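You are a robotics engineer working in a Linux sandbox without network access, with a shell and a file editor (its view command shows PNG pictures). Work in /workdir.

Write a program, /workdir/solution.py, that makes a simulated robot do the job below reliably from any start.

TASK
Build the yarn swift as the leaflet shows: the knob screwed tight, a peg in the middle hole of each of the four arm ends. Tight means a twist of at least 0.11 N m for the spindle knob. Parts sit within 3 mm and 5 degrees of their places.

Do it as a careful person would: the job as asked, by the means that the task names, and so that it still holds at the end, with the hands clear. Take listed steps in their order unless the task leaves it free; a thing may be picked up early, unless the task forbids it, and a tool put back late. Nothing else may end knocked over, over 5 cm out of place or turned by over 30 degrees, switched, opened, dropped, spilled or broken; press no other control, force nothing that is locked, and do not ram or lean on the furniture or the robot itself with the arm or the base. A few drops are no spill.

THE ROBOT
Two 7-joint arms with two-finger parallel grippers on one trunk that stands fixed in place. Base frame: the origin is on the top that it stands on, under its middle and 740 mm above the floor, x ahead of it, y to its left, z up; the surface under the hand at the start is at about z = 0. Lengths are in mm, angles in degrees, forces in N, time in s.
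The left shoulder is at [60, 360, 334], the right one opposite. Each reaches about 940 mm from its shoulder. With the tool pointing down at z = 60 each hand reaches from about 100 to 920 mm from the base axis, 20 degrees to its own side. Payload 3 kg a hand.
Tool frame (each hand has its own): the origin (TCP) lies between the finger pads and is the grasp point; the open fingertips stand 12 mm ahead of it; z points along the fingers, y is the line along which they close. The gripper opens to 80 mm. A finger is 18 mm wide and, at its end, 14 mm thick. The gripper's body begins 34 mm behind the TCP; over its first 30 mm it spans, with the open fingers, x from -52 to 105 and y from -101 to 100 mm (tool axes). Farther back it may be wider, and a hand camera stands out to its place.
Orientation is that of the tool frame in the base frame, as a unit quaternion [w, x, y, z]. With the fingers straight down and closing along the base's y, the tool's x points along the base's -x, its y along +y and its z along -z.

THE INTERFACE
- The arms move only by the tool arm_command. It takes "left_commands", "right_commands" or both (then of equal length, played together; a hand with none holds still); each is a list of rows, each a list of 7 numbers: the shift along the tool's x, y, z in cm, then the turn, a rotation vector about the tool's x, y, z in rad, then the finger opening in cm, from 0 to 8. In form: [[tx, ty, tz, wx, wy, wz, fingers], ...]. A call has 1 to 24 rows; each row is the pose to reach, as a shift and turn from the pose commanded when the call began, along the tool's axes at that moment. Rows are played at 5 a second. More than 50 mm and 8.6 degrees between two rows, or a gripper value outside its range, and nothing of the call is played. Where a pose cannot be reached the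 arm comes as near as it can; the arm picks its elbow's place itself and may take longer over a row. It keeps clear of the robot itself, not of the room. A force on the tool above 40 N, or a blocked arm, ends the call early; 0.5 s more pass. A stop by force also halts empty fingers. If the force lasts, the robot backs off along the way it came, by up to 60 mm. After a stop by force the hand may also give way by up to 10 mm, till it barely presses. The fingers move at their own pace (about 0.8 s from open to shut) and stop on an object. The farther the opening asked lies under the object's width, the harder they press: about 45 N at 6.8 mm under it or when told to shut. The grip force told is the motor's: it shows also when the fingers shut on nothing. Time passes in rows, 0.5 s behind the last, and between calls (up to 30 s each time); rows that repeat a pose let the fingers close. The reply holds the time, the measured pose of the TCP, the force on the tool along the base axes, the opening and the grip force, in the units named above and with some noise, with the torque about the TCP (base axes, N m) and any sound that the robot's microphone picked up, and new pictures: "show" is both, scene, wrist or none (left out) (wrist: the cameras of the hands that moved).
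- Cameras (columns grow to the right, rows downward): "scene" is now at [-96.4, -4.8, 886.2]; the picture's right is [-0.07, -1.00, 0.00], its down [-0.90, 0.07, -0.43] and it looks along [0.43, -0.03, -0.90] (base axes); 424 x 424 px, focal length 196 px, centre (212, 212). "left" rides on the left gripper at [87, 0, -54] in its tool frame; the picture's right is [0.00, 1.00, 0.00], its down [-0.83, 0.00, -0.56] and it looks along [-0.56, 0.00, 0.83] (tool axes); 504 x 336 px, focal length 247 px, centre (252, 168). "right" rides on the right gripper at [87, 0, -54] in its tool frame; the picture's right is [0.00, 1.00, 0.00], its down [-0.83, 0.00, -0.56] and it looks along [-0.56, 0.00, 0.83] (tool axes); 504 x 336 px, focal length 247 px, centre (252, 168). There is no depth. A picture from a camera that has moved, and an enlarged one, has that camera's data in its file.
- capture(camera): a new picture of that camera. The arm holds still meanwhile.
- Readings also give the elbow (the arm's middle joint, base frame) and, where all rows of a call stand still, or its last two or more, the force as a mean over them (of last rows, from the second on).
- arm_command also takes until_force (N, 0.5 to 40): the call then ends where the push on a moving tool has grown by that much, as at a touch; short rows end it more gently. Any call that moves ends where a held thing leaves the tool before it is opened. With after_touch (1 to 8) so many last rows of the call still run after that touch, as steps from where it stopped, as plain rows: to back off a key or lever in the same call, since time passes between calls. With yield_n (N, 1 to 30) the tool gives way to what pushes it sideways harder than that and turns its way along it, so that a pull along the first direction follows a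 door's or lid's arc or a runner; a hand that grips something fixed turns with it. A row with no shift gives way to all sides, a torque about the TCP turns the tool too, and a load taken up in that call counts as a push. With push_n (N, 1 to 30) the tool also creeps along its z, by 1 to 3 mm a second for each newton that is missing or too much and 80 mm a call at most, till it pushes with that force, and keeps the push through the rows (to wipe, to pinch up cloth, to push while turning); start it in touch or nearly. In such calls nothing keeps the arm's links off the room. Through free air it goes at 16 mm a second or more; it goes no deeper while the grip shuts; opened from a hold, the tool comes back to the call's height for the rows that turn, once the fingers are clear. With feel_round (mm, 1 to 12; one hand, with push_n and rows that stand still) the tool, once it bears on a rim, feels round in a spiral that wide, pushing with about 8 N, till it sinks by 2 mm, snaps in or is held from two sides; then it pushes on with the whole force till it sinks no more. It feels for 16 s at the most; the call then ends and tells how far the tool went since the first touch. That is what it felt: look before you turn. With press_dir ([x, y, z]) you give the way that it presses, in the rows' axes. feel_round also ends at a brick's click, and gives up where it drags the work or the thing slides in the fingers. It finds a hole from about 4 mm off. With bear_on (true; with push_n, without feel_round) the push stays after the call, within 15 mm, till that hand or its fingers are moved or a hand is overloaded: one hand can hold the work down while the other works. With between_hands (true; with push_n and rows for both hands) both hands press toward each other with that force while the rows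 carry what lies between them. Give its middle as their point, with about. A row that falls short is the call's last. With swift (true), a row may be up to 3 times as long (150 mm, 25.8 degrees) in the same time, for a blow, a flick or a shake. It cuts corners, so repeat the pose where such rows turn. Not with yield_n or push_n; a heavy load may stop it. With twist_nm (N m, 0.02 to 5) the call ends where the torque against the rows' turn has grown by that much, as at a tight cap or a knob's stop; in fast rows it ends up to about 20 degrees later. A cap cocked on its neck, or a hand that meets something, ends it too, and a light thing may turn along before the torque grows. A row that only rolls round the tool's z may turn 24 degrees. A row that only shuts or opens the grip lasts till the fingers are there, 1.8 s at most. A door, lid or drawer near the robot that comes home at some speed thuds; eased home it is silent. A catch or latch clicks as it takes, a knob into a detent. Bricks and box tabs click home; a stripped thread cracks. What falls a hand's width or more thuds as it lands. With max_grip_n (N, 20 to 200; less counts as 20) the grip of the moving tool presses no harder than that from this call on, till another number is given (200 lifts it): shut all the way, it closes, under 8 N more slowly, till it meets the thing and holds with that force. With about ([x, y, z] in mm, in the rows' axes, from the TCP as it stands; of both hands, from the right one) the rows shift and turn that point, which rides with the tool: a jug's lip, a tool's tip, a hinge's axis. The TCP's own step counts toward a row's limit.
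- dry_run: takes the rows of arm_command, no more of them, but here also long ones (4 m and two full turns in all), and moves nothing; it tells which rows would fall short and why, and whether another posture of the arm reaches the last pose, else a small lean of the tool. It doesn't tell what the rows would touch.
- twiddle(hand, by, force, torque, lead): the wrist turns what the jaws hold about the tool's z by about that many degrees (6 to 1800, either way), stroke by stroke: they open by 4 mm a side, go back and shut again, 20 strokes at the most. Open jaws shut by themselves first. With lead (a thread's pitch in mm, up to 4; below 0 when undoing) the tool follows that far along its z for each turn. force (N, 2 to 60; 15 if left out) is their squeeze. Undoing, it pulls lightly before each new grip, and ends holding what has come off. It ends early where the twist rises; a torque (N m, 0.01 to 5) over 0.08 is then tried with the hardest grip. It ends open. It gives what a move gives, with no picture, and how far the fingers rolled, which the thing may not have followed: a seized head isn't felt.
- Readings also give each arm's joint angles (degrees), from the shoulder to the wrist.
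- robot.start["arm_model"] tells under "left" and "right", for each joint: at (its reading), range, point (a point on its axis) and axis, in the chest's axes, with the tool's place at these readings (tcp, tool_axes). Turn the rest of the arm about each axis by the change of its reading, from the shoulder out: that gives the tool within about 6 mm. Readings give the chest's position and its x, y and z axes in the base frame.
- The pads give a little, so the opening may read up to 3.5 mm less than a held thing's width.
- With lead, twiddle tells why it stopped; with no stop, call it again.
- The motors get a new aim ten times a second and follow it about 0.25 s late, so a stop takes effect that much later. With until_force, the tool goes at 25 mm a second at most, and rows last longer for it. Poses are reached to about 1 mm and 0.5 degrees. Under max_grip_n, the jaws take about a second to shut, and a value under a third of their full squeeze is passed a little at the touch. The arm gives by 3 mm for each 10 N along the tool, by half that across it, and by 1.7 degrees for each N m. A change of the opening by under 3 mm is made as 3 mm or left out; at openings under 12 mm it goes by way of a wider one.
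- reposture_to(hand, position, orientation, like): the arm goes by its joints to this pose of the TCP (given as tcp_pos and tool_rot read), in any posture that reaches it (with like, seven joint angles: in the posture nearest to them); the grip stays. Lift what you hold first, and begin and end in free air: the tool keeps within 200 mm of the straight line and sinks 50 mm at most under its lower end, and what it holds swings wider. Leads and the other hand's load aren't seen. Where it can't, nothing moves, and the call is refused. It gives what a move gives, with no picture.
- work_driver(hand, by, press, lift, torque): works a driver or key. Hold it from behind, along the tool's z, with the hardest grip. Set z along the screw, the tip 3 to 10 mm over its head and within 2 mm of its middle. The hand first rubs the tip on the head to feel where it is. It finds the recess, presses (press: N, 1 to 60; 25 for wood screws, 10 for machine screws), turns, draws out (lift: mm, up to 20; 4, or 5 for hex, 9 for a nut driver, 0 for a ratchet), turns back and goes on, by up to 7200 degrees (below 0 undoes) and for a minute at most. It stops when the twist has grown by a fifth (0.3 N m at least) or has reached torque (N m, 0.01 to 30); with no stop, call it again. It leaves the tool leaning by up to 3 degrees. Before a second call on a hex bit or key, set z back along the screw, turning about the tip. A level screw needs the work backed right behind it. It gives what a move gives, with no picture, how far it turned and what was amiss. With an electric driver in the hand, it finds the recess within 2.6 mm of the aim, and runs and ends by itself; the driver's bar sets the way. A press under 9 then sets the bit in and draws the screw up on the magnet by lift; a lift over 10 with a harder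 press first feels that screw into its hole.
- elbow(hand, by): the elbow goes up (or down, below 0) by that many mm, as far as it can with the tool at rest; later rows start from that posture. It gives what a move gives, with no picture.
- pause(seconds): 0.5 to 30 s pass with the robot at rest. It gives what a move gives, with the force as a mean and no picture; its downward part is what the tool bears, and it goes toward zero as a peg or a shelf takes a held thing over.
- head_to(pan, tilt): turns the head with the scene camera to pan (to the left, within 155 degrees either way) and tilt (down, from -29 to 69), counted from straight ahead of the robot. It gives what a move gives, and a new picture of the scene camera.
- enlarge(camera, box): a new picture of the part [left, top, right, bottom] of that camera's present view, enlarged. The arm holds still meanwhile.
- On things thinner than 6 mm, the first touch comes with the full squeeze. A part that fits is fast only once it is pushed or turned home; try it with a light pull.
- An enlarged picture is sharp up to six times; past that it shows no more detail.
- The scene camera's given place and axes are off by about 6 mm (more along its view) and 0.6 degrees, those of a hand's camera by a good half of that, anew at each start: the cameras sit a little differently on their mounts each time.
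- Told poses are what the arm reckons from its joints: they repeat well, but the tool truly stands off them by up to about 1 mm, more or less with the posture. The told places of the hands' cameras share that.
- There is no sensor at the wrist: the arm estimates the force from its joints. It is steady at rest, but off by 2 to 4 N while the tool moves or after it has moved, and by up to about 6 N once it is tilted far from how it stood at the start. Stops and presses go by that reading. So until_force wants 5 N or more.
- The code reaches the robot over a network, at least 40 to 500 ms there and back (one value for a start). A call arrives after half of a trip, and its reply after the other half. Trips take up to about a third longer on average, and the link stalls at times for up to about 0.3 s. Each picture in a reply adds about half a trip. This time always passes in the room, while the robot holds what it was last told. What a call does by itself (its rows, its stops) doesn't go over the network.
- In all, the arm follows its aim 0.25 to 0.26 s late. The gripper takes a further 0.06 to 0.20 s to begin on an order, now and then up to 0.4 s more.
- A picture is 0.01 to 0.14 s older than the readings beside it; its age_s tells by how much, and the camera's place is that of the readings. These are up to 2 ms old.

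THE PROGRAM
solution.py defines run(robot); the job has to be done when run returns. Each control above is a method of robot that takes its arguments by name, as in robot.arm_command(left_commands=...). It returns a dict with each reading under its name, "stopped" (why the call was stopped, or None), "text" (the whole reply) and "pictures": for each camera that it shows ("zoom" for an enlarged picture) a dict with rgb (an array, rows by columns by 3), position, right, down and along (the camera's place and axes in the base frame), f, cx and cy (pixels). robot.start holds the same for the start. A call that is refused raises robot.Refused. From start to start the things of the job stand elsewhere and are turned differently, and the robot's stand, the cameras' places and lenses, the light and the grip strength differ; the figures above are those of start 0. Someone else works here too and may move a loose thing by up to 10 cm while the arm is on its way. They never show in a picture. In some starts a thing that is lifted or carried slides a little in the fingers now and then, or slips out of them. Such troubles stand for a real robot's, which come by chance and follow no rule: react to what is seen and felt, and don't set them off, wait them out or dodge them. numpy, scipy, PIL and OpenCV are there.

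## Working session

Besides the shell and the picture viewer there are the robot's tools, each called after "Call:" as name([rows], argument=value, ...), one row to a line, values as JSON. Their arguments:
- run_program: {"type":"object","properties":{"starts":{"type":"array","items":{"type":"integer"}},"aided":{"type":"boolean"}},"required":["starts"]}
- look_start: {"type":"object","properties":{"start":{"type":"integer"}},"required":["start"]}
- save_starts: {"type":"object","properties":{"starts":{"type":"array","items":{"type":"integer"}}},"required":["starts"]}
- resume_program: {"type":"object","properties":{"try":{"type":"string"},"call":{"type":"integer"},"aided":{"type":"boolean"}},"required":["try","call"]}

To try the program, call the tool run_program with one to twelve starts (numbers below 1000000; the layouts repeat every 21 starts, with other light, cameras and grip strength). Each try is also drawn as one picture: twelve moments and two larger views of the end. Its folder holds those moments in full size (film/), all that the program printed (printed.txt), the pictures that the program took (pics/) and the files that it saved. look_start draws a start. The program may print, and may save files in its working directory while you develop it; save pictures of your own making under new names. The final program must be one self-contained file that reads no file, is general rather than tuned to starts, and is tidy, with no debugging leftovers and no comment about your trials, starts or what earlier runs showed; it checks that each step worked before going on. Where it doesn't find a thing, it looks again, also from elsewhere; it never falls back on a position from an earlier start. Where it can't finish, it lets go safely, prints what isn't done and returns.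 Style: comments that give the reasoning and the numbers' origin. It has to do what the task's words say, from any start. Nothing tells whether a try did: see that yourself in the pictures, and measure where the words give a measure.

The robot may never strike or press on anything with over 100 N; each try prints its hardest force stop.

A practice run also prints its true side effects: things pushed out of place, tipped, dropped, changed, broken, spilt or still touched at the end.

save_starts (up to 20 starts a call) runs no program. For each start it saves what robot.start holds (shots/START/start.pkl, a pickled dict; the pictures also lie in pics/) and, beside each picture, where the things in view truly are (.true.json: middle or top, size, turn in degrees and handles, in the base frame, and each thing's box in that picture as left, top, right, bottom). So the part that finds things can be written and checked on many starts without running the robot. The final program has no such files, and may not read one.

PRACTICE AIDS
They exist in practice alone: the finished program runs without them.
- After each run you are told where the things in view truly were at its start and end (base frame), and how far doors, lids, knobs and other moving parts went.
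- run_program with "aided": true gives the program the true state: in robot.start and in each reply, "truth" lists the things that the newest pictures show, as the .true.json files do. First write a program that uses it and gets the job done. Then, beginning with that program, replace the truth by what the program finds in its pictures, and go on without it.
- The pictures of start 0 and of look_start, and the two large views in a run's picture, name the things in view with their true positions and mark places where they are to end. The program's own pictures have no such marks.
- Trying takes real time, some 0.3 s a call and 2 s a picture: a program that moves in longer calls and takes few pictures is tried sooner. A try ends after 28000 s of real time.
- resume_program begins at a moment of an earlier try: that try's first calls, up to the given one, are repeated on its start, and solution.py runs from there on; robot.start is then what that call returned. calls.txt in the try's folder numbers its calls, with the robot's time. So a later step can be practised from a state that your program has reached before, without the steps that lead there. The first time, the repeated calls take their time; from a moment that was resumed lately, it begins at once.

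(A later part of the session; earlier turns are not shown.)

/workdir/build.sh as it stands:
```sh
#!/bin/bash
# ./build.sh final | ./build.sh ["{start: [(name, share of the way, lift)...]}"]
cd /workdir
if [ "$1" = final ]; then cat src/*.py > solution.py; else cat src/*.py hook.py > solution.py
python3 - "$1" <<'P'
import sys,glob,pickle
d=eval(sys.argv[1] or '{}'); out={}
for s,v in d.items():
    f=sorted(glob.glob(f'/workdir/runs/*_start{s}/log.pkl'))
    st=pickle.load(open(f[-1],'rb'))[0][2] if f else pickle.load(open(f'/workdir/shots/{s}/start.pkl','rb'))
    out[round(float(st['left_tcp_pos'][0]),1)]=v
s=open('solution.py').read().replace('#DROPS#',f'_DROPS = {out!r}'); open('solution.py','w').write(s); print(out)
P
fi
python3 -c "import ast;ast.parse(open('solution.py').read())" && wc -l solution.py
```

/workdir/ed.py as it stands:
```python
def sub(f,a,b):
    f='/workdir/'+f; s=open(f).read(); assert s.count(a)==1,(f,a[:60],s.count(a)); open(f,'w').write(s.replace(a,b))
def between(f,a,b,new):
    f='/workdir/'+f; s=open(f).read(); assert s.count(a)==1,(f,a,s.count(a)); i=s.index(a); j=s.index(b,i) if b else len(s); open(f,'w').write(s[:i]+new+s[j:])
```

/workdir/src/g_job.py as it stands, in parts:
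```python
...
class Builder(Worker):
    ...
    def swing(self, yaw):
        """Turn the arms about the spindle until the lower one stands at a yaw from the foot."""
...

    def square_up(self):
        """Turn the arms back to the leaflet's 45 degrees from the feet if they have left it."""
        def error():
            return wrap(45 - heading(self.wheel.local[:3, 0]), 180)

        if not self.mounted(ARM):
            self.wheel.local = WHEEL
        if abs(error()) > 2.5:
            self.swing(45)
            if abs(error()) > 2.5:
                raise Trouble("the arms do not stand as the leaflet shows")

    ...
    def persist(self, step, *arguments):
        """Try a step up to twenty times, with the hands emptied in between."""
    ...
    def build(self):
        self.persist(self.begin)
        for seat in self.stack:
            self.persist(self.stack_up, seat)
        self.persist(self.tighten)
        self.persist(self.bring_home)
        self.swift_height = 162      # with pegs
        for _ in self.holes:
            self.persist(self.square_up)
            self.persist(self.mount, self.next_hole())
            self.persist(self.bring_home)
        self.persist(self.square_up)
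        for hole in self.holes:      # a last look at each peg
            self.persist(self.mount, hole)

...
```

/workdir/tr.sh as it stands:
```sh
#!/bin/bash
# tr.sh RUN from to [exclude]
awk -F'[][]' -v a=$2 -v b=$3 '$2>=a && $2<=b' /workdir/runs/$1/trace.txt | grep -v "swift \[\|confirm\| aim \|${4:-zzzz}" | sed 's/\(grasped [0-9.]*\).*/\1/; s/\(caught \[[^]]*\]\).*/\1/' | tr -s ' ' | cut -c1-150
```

```bash
cd /workdir && ./tr.sh 038_start93 620 810 | cut -c1-170; grep -E "swift \[" runs/038_start93/trace.txt | tail -22; ./tr.sh 038_start105 535 575 | cut -c1-170
```

```text
[622] holds False at 2086 [0.16, 0.15, 0.14, 0.15, 0.15, 0.25, 0.25, 0.27, 0.11, 0.4]
[634] The knob holds against 0.40 N m.
[634] holds True at 2178 [0.4]
[640] sits knob True [0.4 0.8 0.3] tilt 1.4 q 0.87
[653] carried [516. -23.6 22. ] yaw 76.8 tilt 0.0 -> [515.8 -20.8 22. ] yaw 90.5 tilt 0.0 goal [515.4 -20.2 22. ] yaw 89.9 tilt 0.0
[653] home [516. -23.6 22. ] yaw 76.8 tilt 0.0 -> [515.8 -20.8 22. ] yaw 90.5 tilt 0.0 of [515.4 -20.2 22. ] yaw 89.9 tilt 0.0
[660] examine peg [415.1 169.9 65.5] yaw -1.0 tilt 0.0 moved [ 4.5 4.9 -0. ] lost []
[665] plan right cost 1.7 open 27 pick [415.1 169.9 92. 104. 0. 0. ] place [ 630.4 -125.2 160. 62.7 0. 0. ]
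[673] grasped 14.8
[677] in hand [ 0.3 -0.1 -0.5] [-0.1 -0.2 0. ] s 0.98
[687] inserted entry 16 end 0.0 at -0.3 off [ 0.1 -0.1] caught []
[691] sits peg True [ 0.6 -0.6 0. ] tilt 0.7 q 0.92
[691] home [514.8 -20.3 22. ] yaw 90.7 tilt 0.0 -> [514.8 -20.3 22. ] yaw 90.7 tilt 0.0 of [515.4 -20.2 22. ] yaw 89.9 tilt 0.0
[699] examine peg [415.1 227.8 65.5] yaw -1.3 tilt 0.0 moved [-0. -0.3 0. ] lost []
[701] plan left cost 2.2 open 27 pick [415.1 227.8 94. -31.3 16. 0. ] place [ 411. -135.4 162. -102.1 16. -0. ]
[709] grasped 14.8
[713] in hand [ 0. 0.2 -0.5] [ 0. 0.2 -0. ] s 0.95
[721] inserted entry 16 end 0.0 at 0.5 off [ 0.1 -0.2] caught []
[725] sits peg True [-0.6 0.8 -0.7] tilt 0.4 q 0.96
[725] home [516.1 -20.9 22. ] yaw 90.4 tilt 0.0 -> [516.1 -20.9 22. ] yaw 90.4 tilt 0.0 of [515.4 -20.2 22. ] yaw 89.9 tilt 0.0
[732] examine peg [415.2 285.9 65.5] yaw -0.1 tilt 0.0 moved [ 0. -0.1 0. ] lost []
[734] plan left cost 2.8 open 27 pick [415.2 285.9 94. -45.1 16. 0. ] place [620.3 93.9 162. -87.2 16. 0. ]
[744] grasped 14.8
[748] in hand [ 0.2 -0.4 -0.1] [-0.1 0.3 -0. ] s 0.95
[757] inserted entry 16 end 0.0 at -1.0 off [ 0.6 -0.1] caught []
[761] sits peg True [-0.2 -0.4 -0.2] tilt 0.5 q 0.95
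[761] home [516.3 -20.2 22. ] yaw 90.8 tilt 0.0 -> [516.3 -20.2 22. ] yaw 90.8 tilt 0.0 of [515.4 -20.2 22. ] yaw 89.9 tilt 0.0
[765] examine peg [415.2 344. 65.5] yaw 0.3 tilt 0.0 moved [-0.2 -0.1 -0. ] lost []
[767] plan left cost 2.4 open 27 pick [415.2 344. 94. -14.7 16. 0. ] place [401.7 84.2 162. -57.3 16. 0. ]
[774] grasped 15.2
[778] in hand [ 0.5 -0.3 -0.7] [ 0. 0.1 -0. ] s 0.96
[791] inserted entry 16 end 0.0 at -0.4 off [-0. 0.4] caught []
[795] sits peg True [-0.5 0.1 1.2] tilt 0.8 q 0.94
[795] home [516.6 -20.7 22. ] yaw 90.9 tilt 0.0 -> [516.6 -20.7 22. ] yaw 90.9 tilt 0.0 of [515.4 -20.2 22. ] yaw 89.9 tilt 0.0
[797] sits peg True [-0.4 0.3 0.5] tilt 0.5 q 0.95
[799] sits peg True [-0.4 0.6 -0.1] tilt 0.4 q 0.95
[801] sits peg True [ 0.4 -0. 1.7] tilt 1.0 q 0.93
[803] sits peg True [-0.1 -0.4 -0.4] tilt 0.3 q 0.92
[805] The swift is built.
[610]   swift [516.3 -21.6  22. ] yaw 90.1 tilt 0.0 q 0.59 wheel 45.2
[612]   swift [516.6 -21.8  22. ] yaw 90.0 tilt 0.0 q 0.89 wheel 45.3
[614]   swift [516.4 -21.9  22. ] yaw 90.1 tilt 0.0 q 0.72 wheel 45.2
[616]   swift [516.3 -21.8  22. ] yaw 90.0 tilt 0.0 q 0.73 wheel 45.2
[618]   swift [516.7 -21.8  22. ] yaw 90.0 tilt 0.0 q 0.71 wheel 45.2
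[620]   swift [516.8 -21.7  22. ] yaw 90.0 tilt 0.0 q 0.73 wheel 45.2
[622]   swift [517.2 -22.   22. ] yaw 90.0 tilt 0.0 q 0.74 wheel 45.2
[625]   swift [517.9 -20.2  22. ] yaw 88.8 tilt 0.0 q 0.87 wheel 45.6
[632]   swift [515.8 -23.1  22. ] yaw 78.5 tilt 0.0 q 0.84 wheel 47.2
[634]   swift [517.1 -23.2  22. ] yaw 76.5 tilt 0.0 q 0.93 wheel 47.8
[637]   swift [515.9 -23.8  22. ] yaw 76.3 tilt 0.0 q 0.66 wheel 47.5
[640]   swift [516.  -23.6  22. ] yaw 76.8 tilt 0.0 q 0.74 wheel 47.1
[642]   swift [516.  -23.3  22. ] yaw 76.1 tilt 0.0 q 0.95 wheel 47.9
[653]   swift [515.8 -20.8  22. ] yaw 90.5 tilt 0.0 q 0.85 wheel 47.1
[691]   swift [514.8 -20.3  22. ] yaw 90.7 tilt 0.0 q 0.67 wheel 47.2
[725]   swift [516.1 -20.9  22. ] yaw 90.4 tilt 0.0 q 0.93 wheel 47.4
[761]   swift [516.3 -20.2  22. ] yaw 90.8 tilt 0.0 q 0.71 wheel 46.9
[795]   swift [516.6 -20.7  22. ] yaw 90.9 tilt 0.0 q 0.85 wheel 46.9
[797]   swift [516.7 -20.7  22. ] yaw 91.0 tilt 0.0 q 0.85 wheel 46.8
[799]   swift [516.1 -20.7  22. ] yaw 90.4 tilt 0.0 q 0.94 wheel 47.2
[801]   swift [514.3 -20.   22. ] yaw 91.0 tilt 0.0 q 0.89 wheel 47.1
[803]   swift [516.2 -20.4  22. ] yaw 90.8 tilt 0.0 q 0.79 wheel 46.9
[546] carried [515. -20.5 22. ] yaw 85.2 tilt 0.0 -> [515.4 -21. 22. ] yaw 89.9 tilt 0.0 goal [515.4 -20.1 22. ] yaw 90.0 tilt 0.0
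[546] home [515. -20.5 22. ] yaw 85.2 tilt 0.0 -> [515.4 -21. 22. ] yaw 89.9 tilt 0.0 of [515.4 -20.1 22. ] yaw 90.0 tilt 0.0
[553] Once more: the peg is not where it was.
[561] examine peg [415.3 170. 65.5] yaw -0.0 tilt 0.0 moved [0. 0.4 0.1] lost []
[566] plan right cost 1.7 open 27 pick [415.3 170. 92. 105. 0. 0. ] place [ 624.3 -131.3 160. 59.7 0. -0. ]
```

```bash
cd /workdir && python3 - <<'E'
from ed import *
sub('src/g_job.py','''    def square_up(self):
        """Turn the arms back to the leaflet's 45 degrees from the feet if they have left it."""''','''    def square_up(self, slack=2.5):
        """Turn the arms back to the leaflet's 45 degrees from the feet if they are over slack off."""''')
sub('src/g_job.py','''        if abs(error()) > 2.5:
            self.swing(45)''','''        if abs(error()) > slack:
            self.swing(45)''')
sub('src/g_job.py','''        self.persist(self.bring_home)
        self.swift_height = 162''','''        self.persist(self.bring_home)
        self.persist(self.square_up, 1.0)      # a degree is 2.7 mm at the pegs' holes
        self.swift_height = 162''')
E
./build.sh final; awk 'length>120' solution.py | wc -l; sed -n 1,420p solution.py
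```

```text
2283 solution.py
0
"""Build the yarn swift that the leaflet shows.

The leaflet's order: foot with spindle, cross foot, spacer, washer, arm (notch up), arm (notch
down), washer, knob, four pegs in the middle holes; the arms stand at 45 degrees to the feet.

Every part has a small solid model. Its outline is fitted to the pictures: first to the head's
view of the bench, then from close by before a grip, and once more in the fingers before it is
put on. Grips and paths are chosen against a height map of what is on the bench.
Lengths are in mm, angles in degrees, poses are 4 x 4 matrices in the base frame.
"""
import collections
import contextlib
import functools
import itertools

import cv2
import numpy as np
from scipy import ndimage
from scipy.spatial.transform import Rotation

X, Y, Z = np.eye(3)


class Trouble(Exception):
    """A step failed in a way that a fresh look and another attempt may mend."""


# ---------------------------------------------------------------------------------------------
# Poses
# ---------------------------------------------------------------------------------------------

def turn(axis, degrees):
    return cv2.Rodrigues(np.radians(degrees) * np.asarray(axis, float))[0]


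UPRIGHT, FLIPPED, SIDEWAYS = np.eye(3), turn(X, 180), turn(X, 90)
CROSSWISE = turn(Z, 90) @ FLIPPED      # the upper bar of a joint, against the lower one


def pose_of(position=(0, 0, 0), rotation=np.eye(3)):
    pose = np.eye(4)
    pose[:3, :3], pose[:3, 3] = rotation, position
    return pose


def inverse(pose):
    return pose_of(-pose[:3, :3].T @ pose[:3, 3], pose[:3, :3].T)


def carry(pose, points):
    return np.asarray(points, float) @ pose[:3, :3].T + pose[:3, 3]


def shifted(pose, shift):
    return pose_of(pose[:3, 3] + shift, pose[:3, :3])


def raised(pose, level):
    return shifted(pose, Z * max(0, level - pose[2, 3]))


def swung(pose, point, degrees):
    """The pose turned about the vertical through a point."""
    spin = turn(Z, degrees)
    return pose_of(point + spin @ (pose[:3, 3] - point), spin @ pose[:3, :3])


def unit(vectors):
    return vectors / np.maximum(np.linalg.norm(vectors, axis=-1, keepdims=True), 1e-9)


def wrap(degrees, period=360):
    return (degrees + period / 2) % period - period / 2


def heading(vector):
    return np.degrees(np.arctan2(vector[1], vector[0]))


def angle_between(a, b):
    return np.degrees(np.arccos(np.clip(unit(a) @ unit(b), -1, 1)))


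def rotation_onto(a, b):
    """The least rotation that lays direction a along direction b."""
    return turn(unit(np.cross(a, b)), angle_between(a, b))


def apart(a, b):
    """Distance between two poses."""
    return np.linalg.norm(a[:3, 3] - b[:3, 3])


def turned_by(a, b):
    """Angle between two poses."""
    return np.degrees(Rotation.from_matrix(a[:3, :3].T @ b[:3, :3]).magnitude())


def tool_rotation(yaw, pitch=0.0, roll=0.0):
    """Fingers down. At yaw 0 they close along y and the camera is on the robot's side; pitch
    leans the hand away from the camera's side, and at 34 the camera looks straight down."""
    return turn(Z, yaw) @ np.diag([-1.0, 1.0, -1.0]) @ turn(Y, pitch) @ turn(X, roll)


def tool_angles(pose):
    """Yaw, pitch and roll of a tool pose, as tool_rotation takes them."""
    upright = pose[:3, :3] @ np.diag([-1.0, 1.0, -1.0])
    yaw, pitch, roll = Rotation.from_matrix(upright).as_euler("ZYX", degrees=True)
    return np.array([yaw, pitch, -roll])


def steps(low, high, spacing):
    """Middles of equal steps, at most spacing long, from low to high."""
    count = max(1, int(np.ceil(abs(high - low) / spacing)))
    return low + (high - low) * (np.arange(count) + 0.5) / count


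# ---------------------------------------------------------------------------------------------
# Solid models
# ---------------------------------------------------------------------------------------------

class Shape:
    """A rigid thing: convex solids (what it hides), edge samples (its outline in a picture) and
    skin samples (its colour in a picture and the room that it takes)."""

    def __init__(self, name, colour=None):
        self.name, self.colour = name, colour
        self.solids = []                   # rows of outward normal and offset
        self.edges = np.zeros((0, 15))     # point, tangent, both faces' normals, sharp, trust, length
        self.skin = np.zeros((0, 6))       # point, normal

    def add_edges(self, points, tangents, near, far, length, sharp=True):
        columns = [np.broadcast_to(v, points.shape) for v in (points, tangents, near, far)]
        rows = np.hstack(columns + [np.tile([float(sharp), 1.0, length], (len(points), 1))])
        self.edges = np.vstack([self.edges, rows])

    def add_line(self, a, b, near, far, sharp=True):
        length = np.linalg.norm(b - a)
        along = steps(0, length, np.clip(length / 12, 2.0, 6.0))
        self.add_edges(a + np.outer(along, unit(b - a)), unit(b - a), near, far,
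                       length / len(along), sharp)

    def add_skin(self, points, normals):
        rows = np.hstack([points, np.broadcast_to(normals, points.shape)])
        self.skin = np.vstack([self.skin, rows])

    def add_box(self, low, high, spacing=4.0):
        low, high = np.array(low, float), np.array(high, float)
        self.solids.append(np.column_stack([np.vstack([np.eye(3), -np.eye(3)]), [*high, *-low]]))
        ticks = [np.linspace(a, b, int(np.ceil((b - a) / spacing)) + 1) for a, b in zip(low, high)]
        for axis, (sign, end) in itertools.product(range(3), ((-1, low), (1, high))):
            face = ticks[:axis] + [end[axis:axis + 1]] + ticks[axis + 1:]
            self.add_skin(np.stack(np.meshgrid(*face), -1).reshape(-1, 3), sign * np.eye(3)[axis])
        return self

    def add_prism(self, profile, width):
        """The edges of a profile (x, z; counter-clockwise) that is drawn out along y."""
        corners = np.array([(x, 0, z) for x, z in profile], float)
        following = np.roll(corners, -1, axis=0)
        normals = unit(np.cross(following - corners, Y)) * -1
        side = Y * width / 2
        for i, (a, b) in enumerate(zip(corners, following)):
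            self.add_line(a - side, a + side, normals[i - 1], normals[i])
            for sign in (-1, 1):
                self.add_line(a + sign * side, b + sign * side, normals[i], sign * Y)
        return self

    def add_hole(self, x, z, radius, normal):
        out = circle(16)
        self.add_edges([x, 0, z] + radius * out, np.cross(Z, out), normal, normal, radius / 2)
        return self

    def add_round(self, profile, sides=40):
        """A profile (radius, z; from the bottom up) turned about z, with so many sides."""
        corners, flats = circle(sides), circle(sides, 0.5)
        inset = np.cos(np.pi / sides)
        rings = [(0.0, profile[0][1])] + list(profile) + [(0.0, profile[-1][1])]
        below = None
        for (r0, z0), (r1, z1) in zip(rings, rings[1:]):
            normals = unit(flats * (z1 - z0) + Z * (r0 - r1))
            if below is not None:
                for part in steps(0, 1, sides / 40):
                    rim = r0 * (corners + part * (np.roll(corners, -1, axis=0) - corners)) + Z * z0
                    keep = slice(None, None, 2 if r0 < 6 else 1)
                    self.add_edges(rim[keep], np.cross(Z, flats)[keep], below[keep], normals[keep],
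                                   2 * np.pi * r0 * keep.step / 40)
            below = normals
            for part in steps(0, 1, 4 / np.hypot(r1 - r0, z1 - z0)):
                radius = r0 + part * (r1 - r0)
                out = circle(int(1.6 * radius) + 3)
                self.add_skin(radius * out + Z * (z0 + part * (z1 - z0)),
                              unit(out * (z1 - z0) + Z * (r0 - r1)))
            if z1 > z0:
                offsets = normals[:, 2] * z0 + np.hypot(*normals[0, :2]) * r0 * inset
                self.solids.append(np.vstack([np.column_stack([normals, offsets])[::sides // 20 or 1],
                                              [[0, 0, 1, z1], [0, 0, -1, -z0]]]))
                for i, corner in enumerate(corners):
                    self.add_line(r0 * corner + Z * z0, r1 * corner + Z * z1,
                                  normals[i - 1], normals[i], sharp=False)
        return self

    def depth_inside(self, points):
        """How deep points (in this shape's frame) lie in it; negative outside."""
        return np.max([np.min(planes[:, 3] - points @ planes[:, :3].T, axis=1)
                       for planes in self.solids], axis=0)

    def hides(self, points, eye, margin):
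        """Which points (in this shape's frame) lie behind it, if it is grown by margin."""
        hidden = np.zeros(len(points), bool)
        for planes in self.solids:
            outside = points @ planes[:, :3].T - planes[:, 3] - margin
            rate = (eye - points) @ planes[:, :3].T
            crossing = -outside / np.where(np.abs(rate) < 1e-9, 1e-9, rate)
            enters = np.where(rate < -1e-9, crossing, 0).max(axis=1)
            leaves = np.where(rate < -1e-9, 1, crossing).min(axis=1)
            hidden |= np.maximum(enters, 0) < np.minimum(leaves, 1)
        return hidden


def circle(count, phase=0.0):
    angles = 2 * np.pi * (np.arange(count) + phase) / count
    return np.column_stack([np.cos(angles), np.sin(angles), np.zeros(count)])


def notched_bar(name, colour, length, width, height, notch):
    """A bar along x with its half-lap notch on top; the origin is its middle."""
    l, w, h, n = length / 2, width / 2, height / 2, notch / 2
    bar = Shape(name, colour)
    bar.add_box((-l, -w, -h), (-n, w, h)).add_box((n, -w, -h), (l, w, h))
    bar.add_box((-n - 1, -w, -h), (n + 1, w, 0))
    bar.add_prism([(-l, -h), (l, -h), (l, h), (n, h), (n, 0), (-n, 0), (-n, h), (-l, h)], width)
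    # The notch's corners are rounded off, so that they show up to a millimetre off.
    bar.edges[np.abs(np.abs(bar.edges[:, 0]) - n) < 0.01, 13] = 0.15
    # The long edges say nothing about where along its length the bar lies.
    bar.edges[(np.abs(bar.edges[:, 3]) > 0.99) & (np.abs(bar.edges[:, 1]) > w - 0.01), 14] *= 0.3
    return bar


def crossed(lower, upper):
    """Two bars in their half-lap joint, as one thing."""
    def turned(rows, vectors):
        head = rows[:, :3 * vectors].reshape(-1, 3) @ CROSSWISE.T
        return np.hstack([head.reshape(len(rows), -1), rows[:, 3 * vectors:]])

    both = Shape(lower.name, lower.colour)
    both.edges = np.vstack([lower.edges, turned(upper.edges, 4)])
    both.skin = np.vstack([lower.skin, turned(upper.skin, 2)])
    both.solids = lower.solids + [turned(planes, 1) for planes in upper.solids]
    return both


def block(name, colour, length, width, height, spacing):
    l, w, h = length / 2, width / 2, height / 2
    box = Shape(name, colour).add_box((-l, -w, -h), (l, w, h), spacing)
    return box.add_prism([(-l, -h), (l, -h), (l, h), (-l, h)], width)


# The kit's sizes, measured in close pictures and between the fingers.
BASE = notched_bar("foot with spindle", "brown", 260, 34, 22, 35)
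BASE.add_round([(4, 0), (4, 99), (3, 100)])
FOOT = notched_bar("cross foot", "brown", 260, 34, 22, 35)
FOOT.add_hole(0, 0, 4.5, Z).add_hole(0, -11, 4.5, -Z)
ARM = notched_bar("arm", "wood", 400, 28, 18, 29)
ARM.add_hole(0, 0, 4.5, Z).add_hole(0, -9, 4.5, -Z)
for _x, _up in itertools.product((-185, -155, -125, 125, 155, 185), (-1, 1)):
    ARM.add_hole(_x, 9 * _up, 4.8, _up * Z)
BOTH_FEET, BOTH_ARMS = crossed(BASE, FOOT), crossed(ARM, ARM)
SPACER = Shape("spacer", "brown").add_round([(15.85, -20), (15.85, 20)])
SPACER.add_hole(0, 20, 4.4, Z).add_hole(0, -20, 4.4, -Z)
WASHER = Shape("washer", "white").add_round([(19, -4), (19, 4)])
WASHER.edges[:, 12] = 0      # white on white, its rims show only against the background
WASHER.add_hole(0, 4, 4.4, Z).add_hole(0, -4, 4.4, -Z)
KNOB = Shape("knob", "black").add_round([(16, 7.5), (14.5, 9.2), (11, 10.4), (5.5, 11.2)])
KNOB.edges[:, 12] = 0      # its dome is smooth
KNOB.add_round([(17, -4), (17, 7.5)], sides=10)
KNOB.add_round([(9, -10.5), (9, -4)]).add_hole(0, -10.5, 4, -Z)
PEG = Shape("peg", "teal").add_round([(2.9, -50.8), (4.25, -48.6), (4.25, -34.5), (7.47, -34.5),
                                      (7.47, 35.6), (9.42, 40), (9.42, 46.5), (4.9, 50.5)])
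PEG.edges[np.abs(PEG.edges[:, 2]) > 35, 12] = 0      # its ends are smoothly rounded
BOARD = block("board", "plain", 880, 300, 11, spacing=20)
RACK = block("peg rack", "wood", 226, 30, 20, spacing=4)
LEAFLET = block("leaflet", "plain", 420, 3, 304, spacing=6)      # the panel of its stand
BOARD_TOP, TENON = 11.0, 16.0      # the tenon is the thin end of a peg

# How a thing can lie: its rotation, the height of its middle over the ground, and after how much
# of a turn about the vertical it looks the same (0: always). The usual way comes first.
RESTS = {
    RACK: [(UPRIGHT, 10, 180)],
    LEAFLET: [(turn(X, 29.5), 133, 360)],
    BASE: [(UPRIGHT, 11, 180)],
    FOOT: [(FLIPPED, 11, 180), (UPRIGHT, 11, 180), (SIDEWAYS, 17, 360)],
    ARM: [(UPRIGHT, 9, 180), (FLIPPED, 9, 180), (SIDEWAYS, 14, 360)],
    SPACER: [(UPRIGHT, 20, 0), (SIDEWAYS, 16, 180)],
    WASHER: [(UPRIGHT, 4, 0)],
    KNOB: [(UPRIGHT, 10.5, 36), (SIDEWAYS, 16.2, 360), (FLIPPED, 10.5, 36)],
    PEG: [(UPRIGHT, 54.5, 0), (SIDEWAYS, 8.5, 360)],      # upright, it stands in the rack
}


LENS, CAMERA_LEAN = np.array([87.0, 0.0, -54.0]), 34.0      # the hand camera, in the tool frame


def finger_boxes(opening):
    """Corners of the boxes that hold the two fingers, in the tool frame."""
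    for sign in (-1, 1):
        for x, near, far, back, front in ((9, 0, 14, -6, 12), (10, 4, 21, -20, -6),
                                          (11, 8, 28, -34, -20)):
            low, high = sorted((sign * (opening / 2 + near), sign * (opening / 2 + far)))
            yield (-x, low, back), (x, high, front)


@functools.cache
def hand_points(opening):
    """Points on the hand in its tool frame, from the data sheet and the head's pictures of it."""
    hand = Shape("hand")
    for low, high in finger_boxes(opening):
        hand.add_box(low, high, spacing=5)
    hand.add_box((-18, -103, -44), (18, 103, -34), spacing=6)      # palm
    hand.add_box((-27, -103, -56), (27, 103, -44), spacing=7)
    hand.add_box((-33, -103, -112), (33, 103, -56), spacing=10)
    hand.add_box((-55, -16, -88), (-29, 16, -45), spacing=7)       # plug housing
    hand.add_box((29, -15, -106), (76, 15, -70), spacing=8)        # camera stalk
    hand.add_box((-55, -55, -260), (55, 55, -112), spacing=25)     # wrist
    camera = Shape("camera").add_box((-16, -15, -30), (16, 15, 0), spacing=6)
    lens = pose_of(LENS, turn(Y, -CAMERA_LEAN))
    return np.unique(np.vstack([hand.skin[:, :3], carry(lens, camera.skin[:, :3])]), axis=0)


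# ---------------------------------------------------------------------------------------------
# Pictures
# ---------------------------------------------------------------------------------------------

GAMMA = 2.2      # a pixel's value to this power is the light that it got


def ramp(values, low, high):
    return np.clip((values - low) / (high - low), 0, 1)


class Edges:
    """The edges in an image."""

    def __init__(self, rgb):
        self.smooth = cv2.GaussianBlur(rgb, (0, 0), 0.8)
        self.light = cv2.GaussianBlur(rgb ** GAMMA, (0, 0), 0.8)
        # Most pixels lie on plain faces, so the median slope is the grain's.
        self.grain = float(np.median(np.linalg.norm(np.diff(self.smooth, axis=1), axis=2))) + 0.3
        self.maps = {}

    def offsets(self, pixels, normals, reach):
        """How far along each normal (pixels) the picture has its edge, and how clear that is."""
        offsets = span(reach + 2.5, 0.5)
        line = pixels[:, None] + offsets[:, None] * normals[:, None]
        along = (normals[:, ::-1] * [1, -1])[:, None]
        light = sum(cv2.remap(self.light, np.float32(line + side * along), None, cv2.INTER_CUBIC,
                              borderMode=cv2.BORDER_REPLICATE) for side in (-1.5, 0.0, 1.5)) / 3
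        tone = np.maximum(light, 0) ** (1 / GAMMA)
        tone, light = (np.linalg.norm(v[:, 2:] - v[:, :-2], axis=2) for v in (tone, light))
        offsets, inner = offsets[1:-1], tone[:, 3:-3]
        peaks = np.where((inner > tone[:, 2:-4]) & (inner >= tone[:, 4:-2]), inner, 0)
        clear = peaks ** 4 / (peaks ** 4 + (2.3 * self.grain) ** 4)
        rows = np.arange(len(pixels))
        chosen = np.argmax(clear * peaks ** 0.3 * np.exp(-(offsets[3:-3] / reach) ** 2), axis=1)
        # The lens blurs light, not tone values: the true edge is where the light changes fastest.
        best = chosen + 1 + light[rows[:, None], chosen[:, None] + np.arange(1, 6)].argmax(axis=1)
        left, middle, right = (light[rows, best + side] for side in (-1, 0, 1))
        bend = np.minimum(left - 2 * middle + right, -1e-6)
        return offsets[best] + 0.25 * np.clip((left - right) / bend, -1, 1), clear[rows, chosen]

    def directions(self):
        """Edge direction as a doubled angle; its length is 1 at any clear edge, dim or bright."""
        gx, gy = (cv2.Sobel(self.smooth, cv2.CV_32F, *d, scale=0.125) for d in ((1, 0), (0, 1)))
        xx, xy, yy = (cv2.GaussianBlur(v.sum(axis=2), (0, 0), 0.8) for v in (gx * gx, gx * gy, gy * gy))
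        floor = (2 * self.grain) ** 2 + (0.04 * self.smooth.mean(axis=2)) ** 2
        return np.dstack([xx - yy, 2 * xy]) / (xx + yy + floor)[..., None]

    def blurred(self, blur):
        if blur not in self.maps:
            # An edge is about four pixels wide; blurring thins it out by this gain.
            gain = max(1.0, np.hypot(blur, 1.6) / 1.8)
            wide = gain * cv2.GaussianBlur(self.directions, (0, 0), blur)
            self.maps[blur] = wide / np.maximum(1, np.linalg.norm(wide, axis=2))[..., None]
        return self.maps[blur]


class Picture:
    """A picture with its camera, and the maps that the search for parts works on."""

    def __init__(self, shot, correction=np.eye(4), tool=None, opening=0.0):
        self.rgb = np.asarray(shot["rgb"], np.float32)
        self.f, self.centre = shot["f"], np.array([shot["cx"], shot["cy"]]) - 0.5
        axes = np.column_stack([shot["right"], shot["down"], shot["along"]])
        self.told = pose_of(shot["position"], Rotation.from_matrix(axes).as_matrix())
        self.camera = self.told @ correction
        self.maps = {}
        # Pixels that tell nothing about the bench: the frame's border and the hand's own fingers.
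        self.frame = np.pad(np.ones(np.subtract(self.rgb.shape[:2], 6), np.uint8), 3)
        self.open = self.frame.copy()
        self.fingers = [(Shape("finger").add_box(np.subtract(low, 2), np.add(high, 2), 50), tool)
                        for low, high in finger_boxes(opening) if tool is not None]
        for finger, _ in self.fingers:
            pixels = np.rint(self.project(carry(tool, finger.skin[:, :3]))[0]).astype(np.int32)
            cv2.fillConvexPoly(self.open, cv2.convexHull(pixels), 0)

    @property
    def eye(self):
        return self.camera[:3, 3]

    def project(self, points):
        """Pixels and depths of points."""
        local = (points - self.eye) @ self.camera[:3, :3]
        depth = np.maximum(local[..., 2], 1.0)
        return self.centre + self.f * local[..., :2] / depth[..., None], depth

    def back_project(self, pixels, height):
        rays = np.column_stack([(pixels - self.centre) / self.f, np.ones(len(pixels))])
        rays = rays @ self.camera[:3, :3].T
        return self.eye + rays * ((height - self.eye[2]) / np.minimum(rays[:, 2], -1e-3))[:, None]
```

```bash
cd /workdir && ./build.sh; df -h /workdir | tail -1
```

```text
{}
2368 solution.py
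/dev/vda        252G  3.4G   78G   5% /
```

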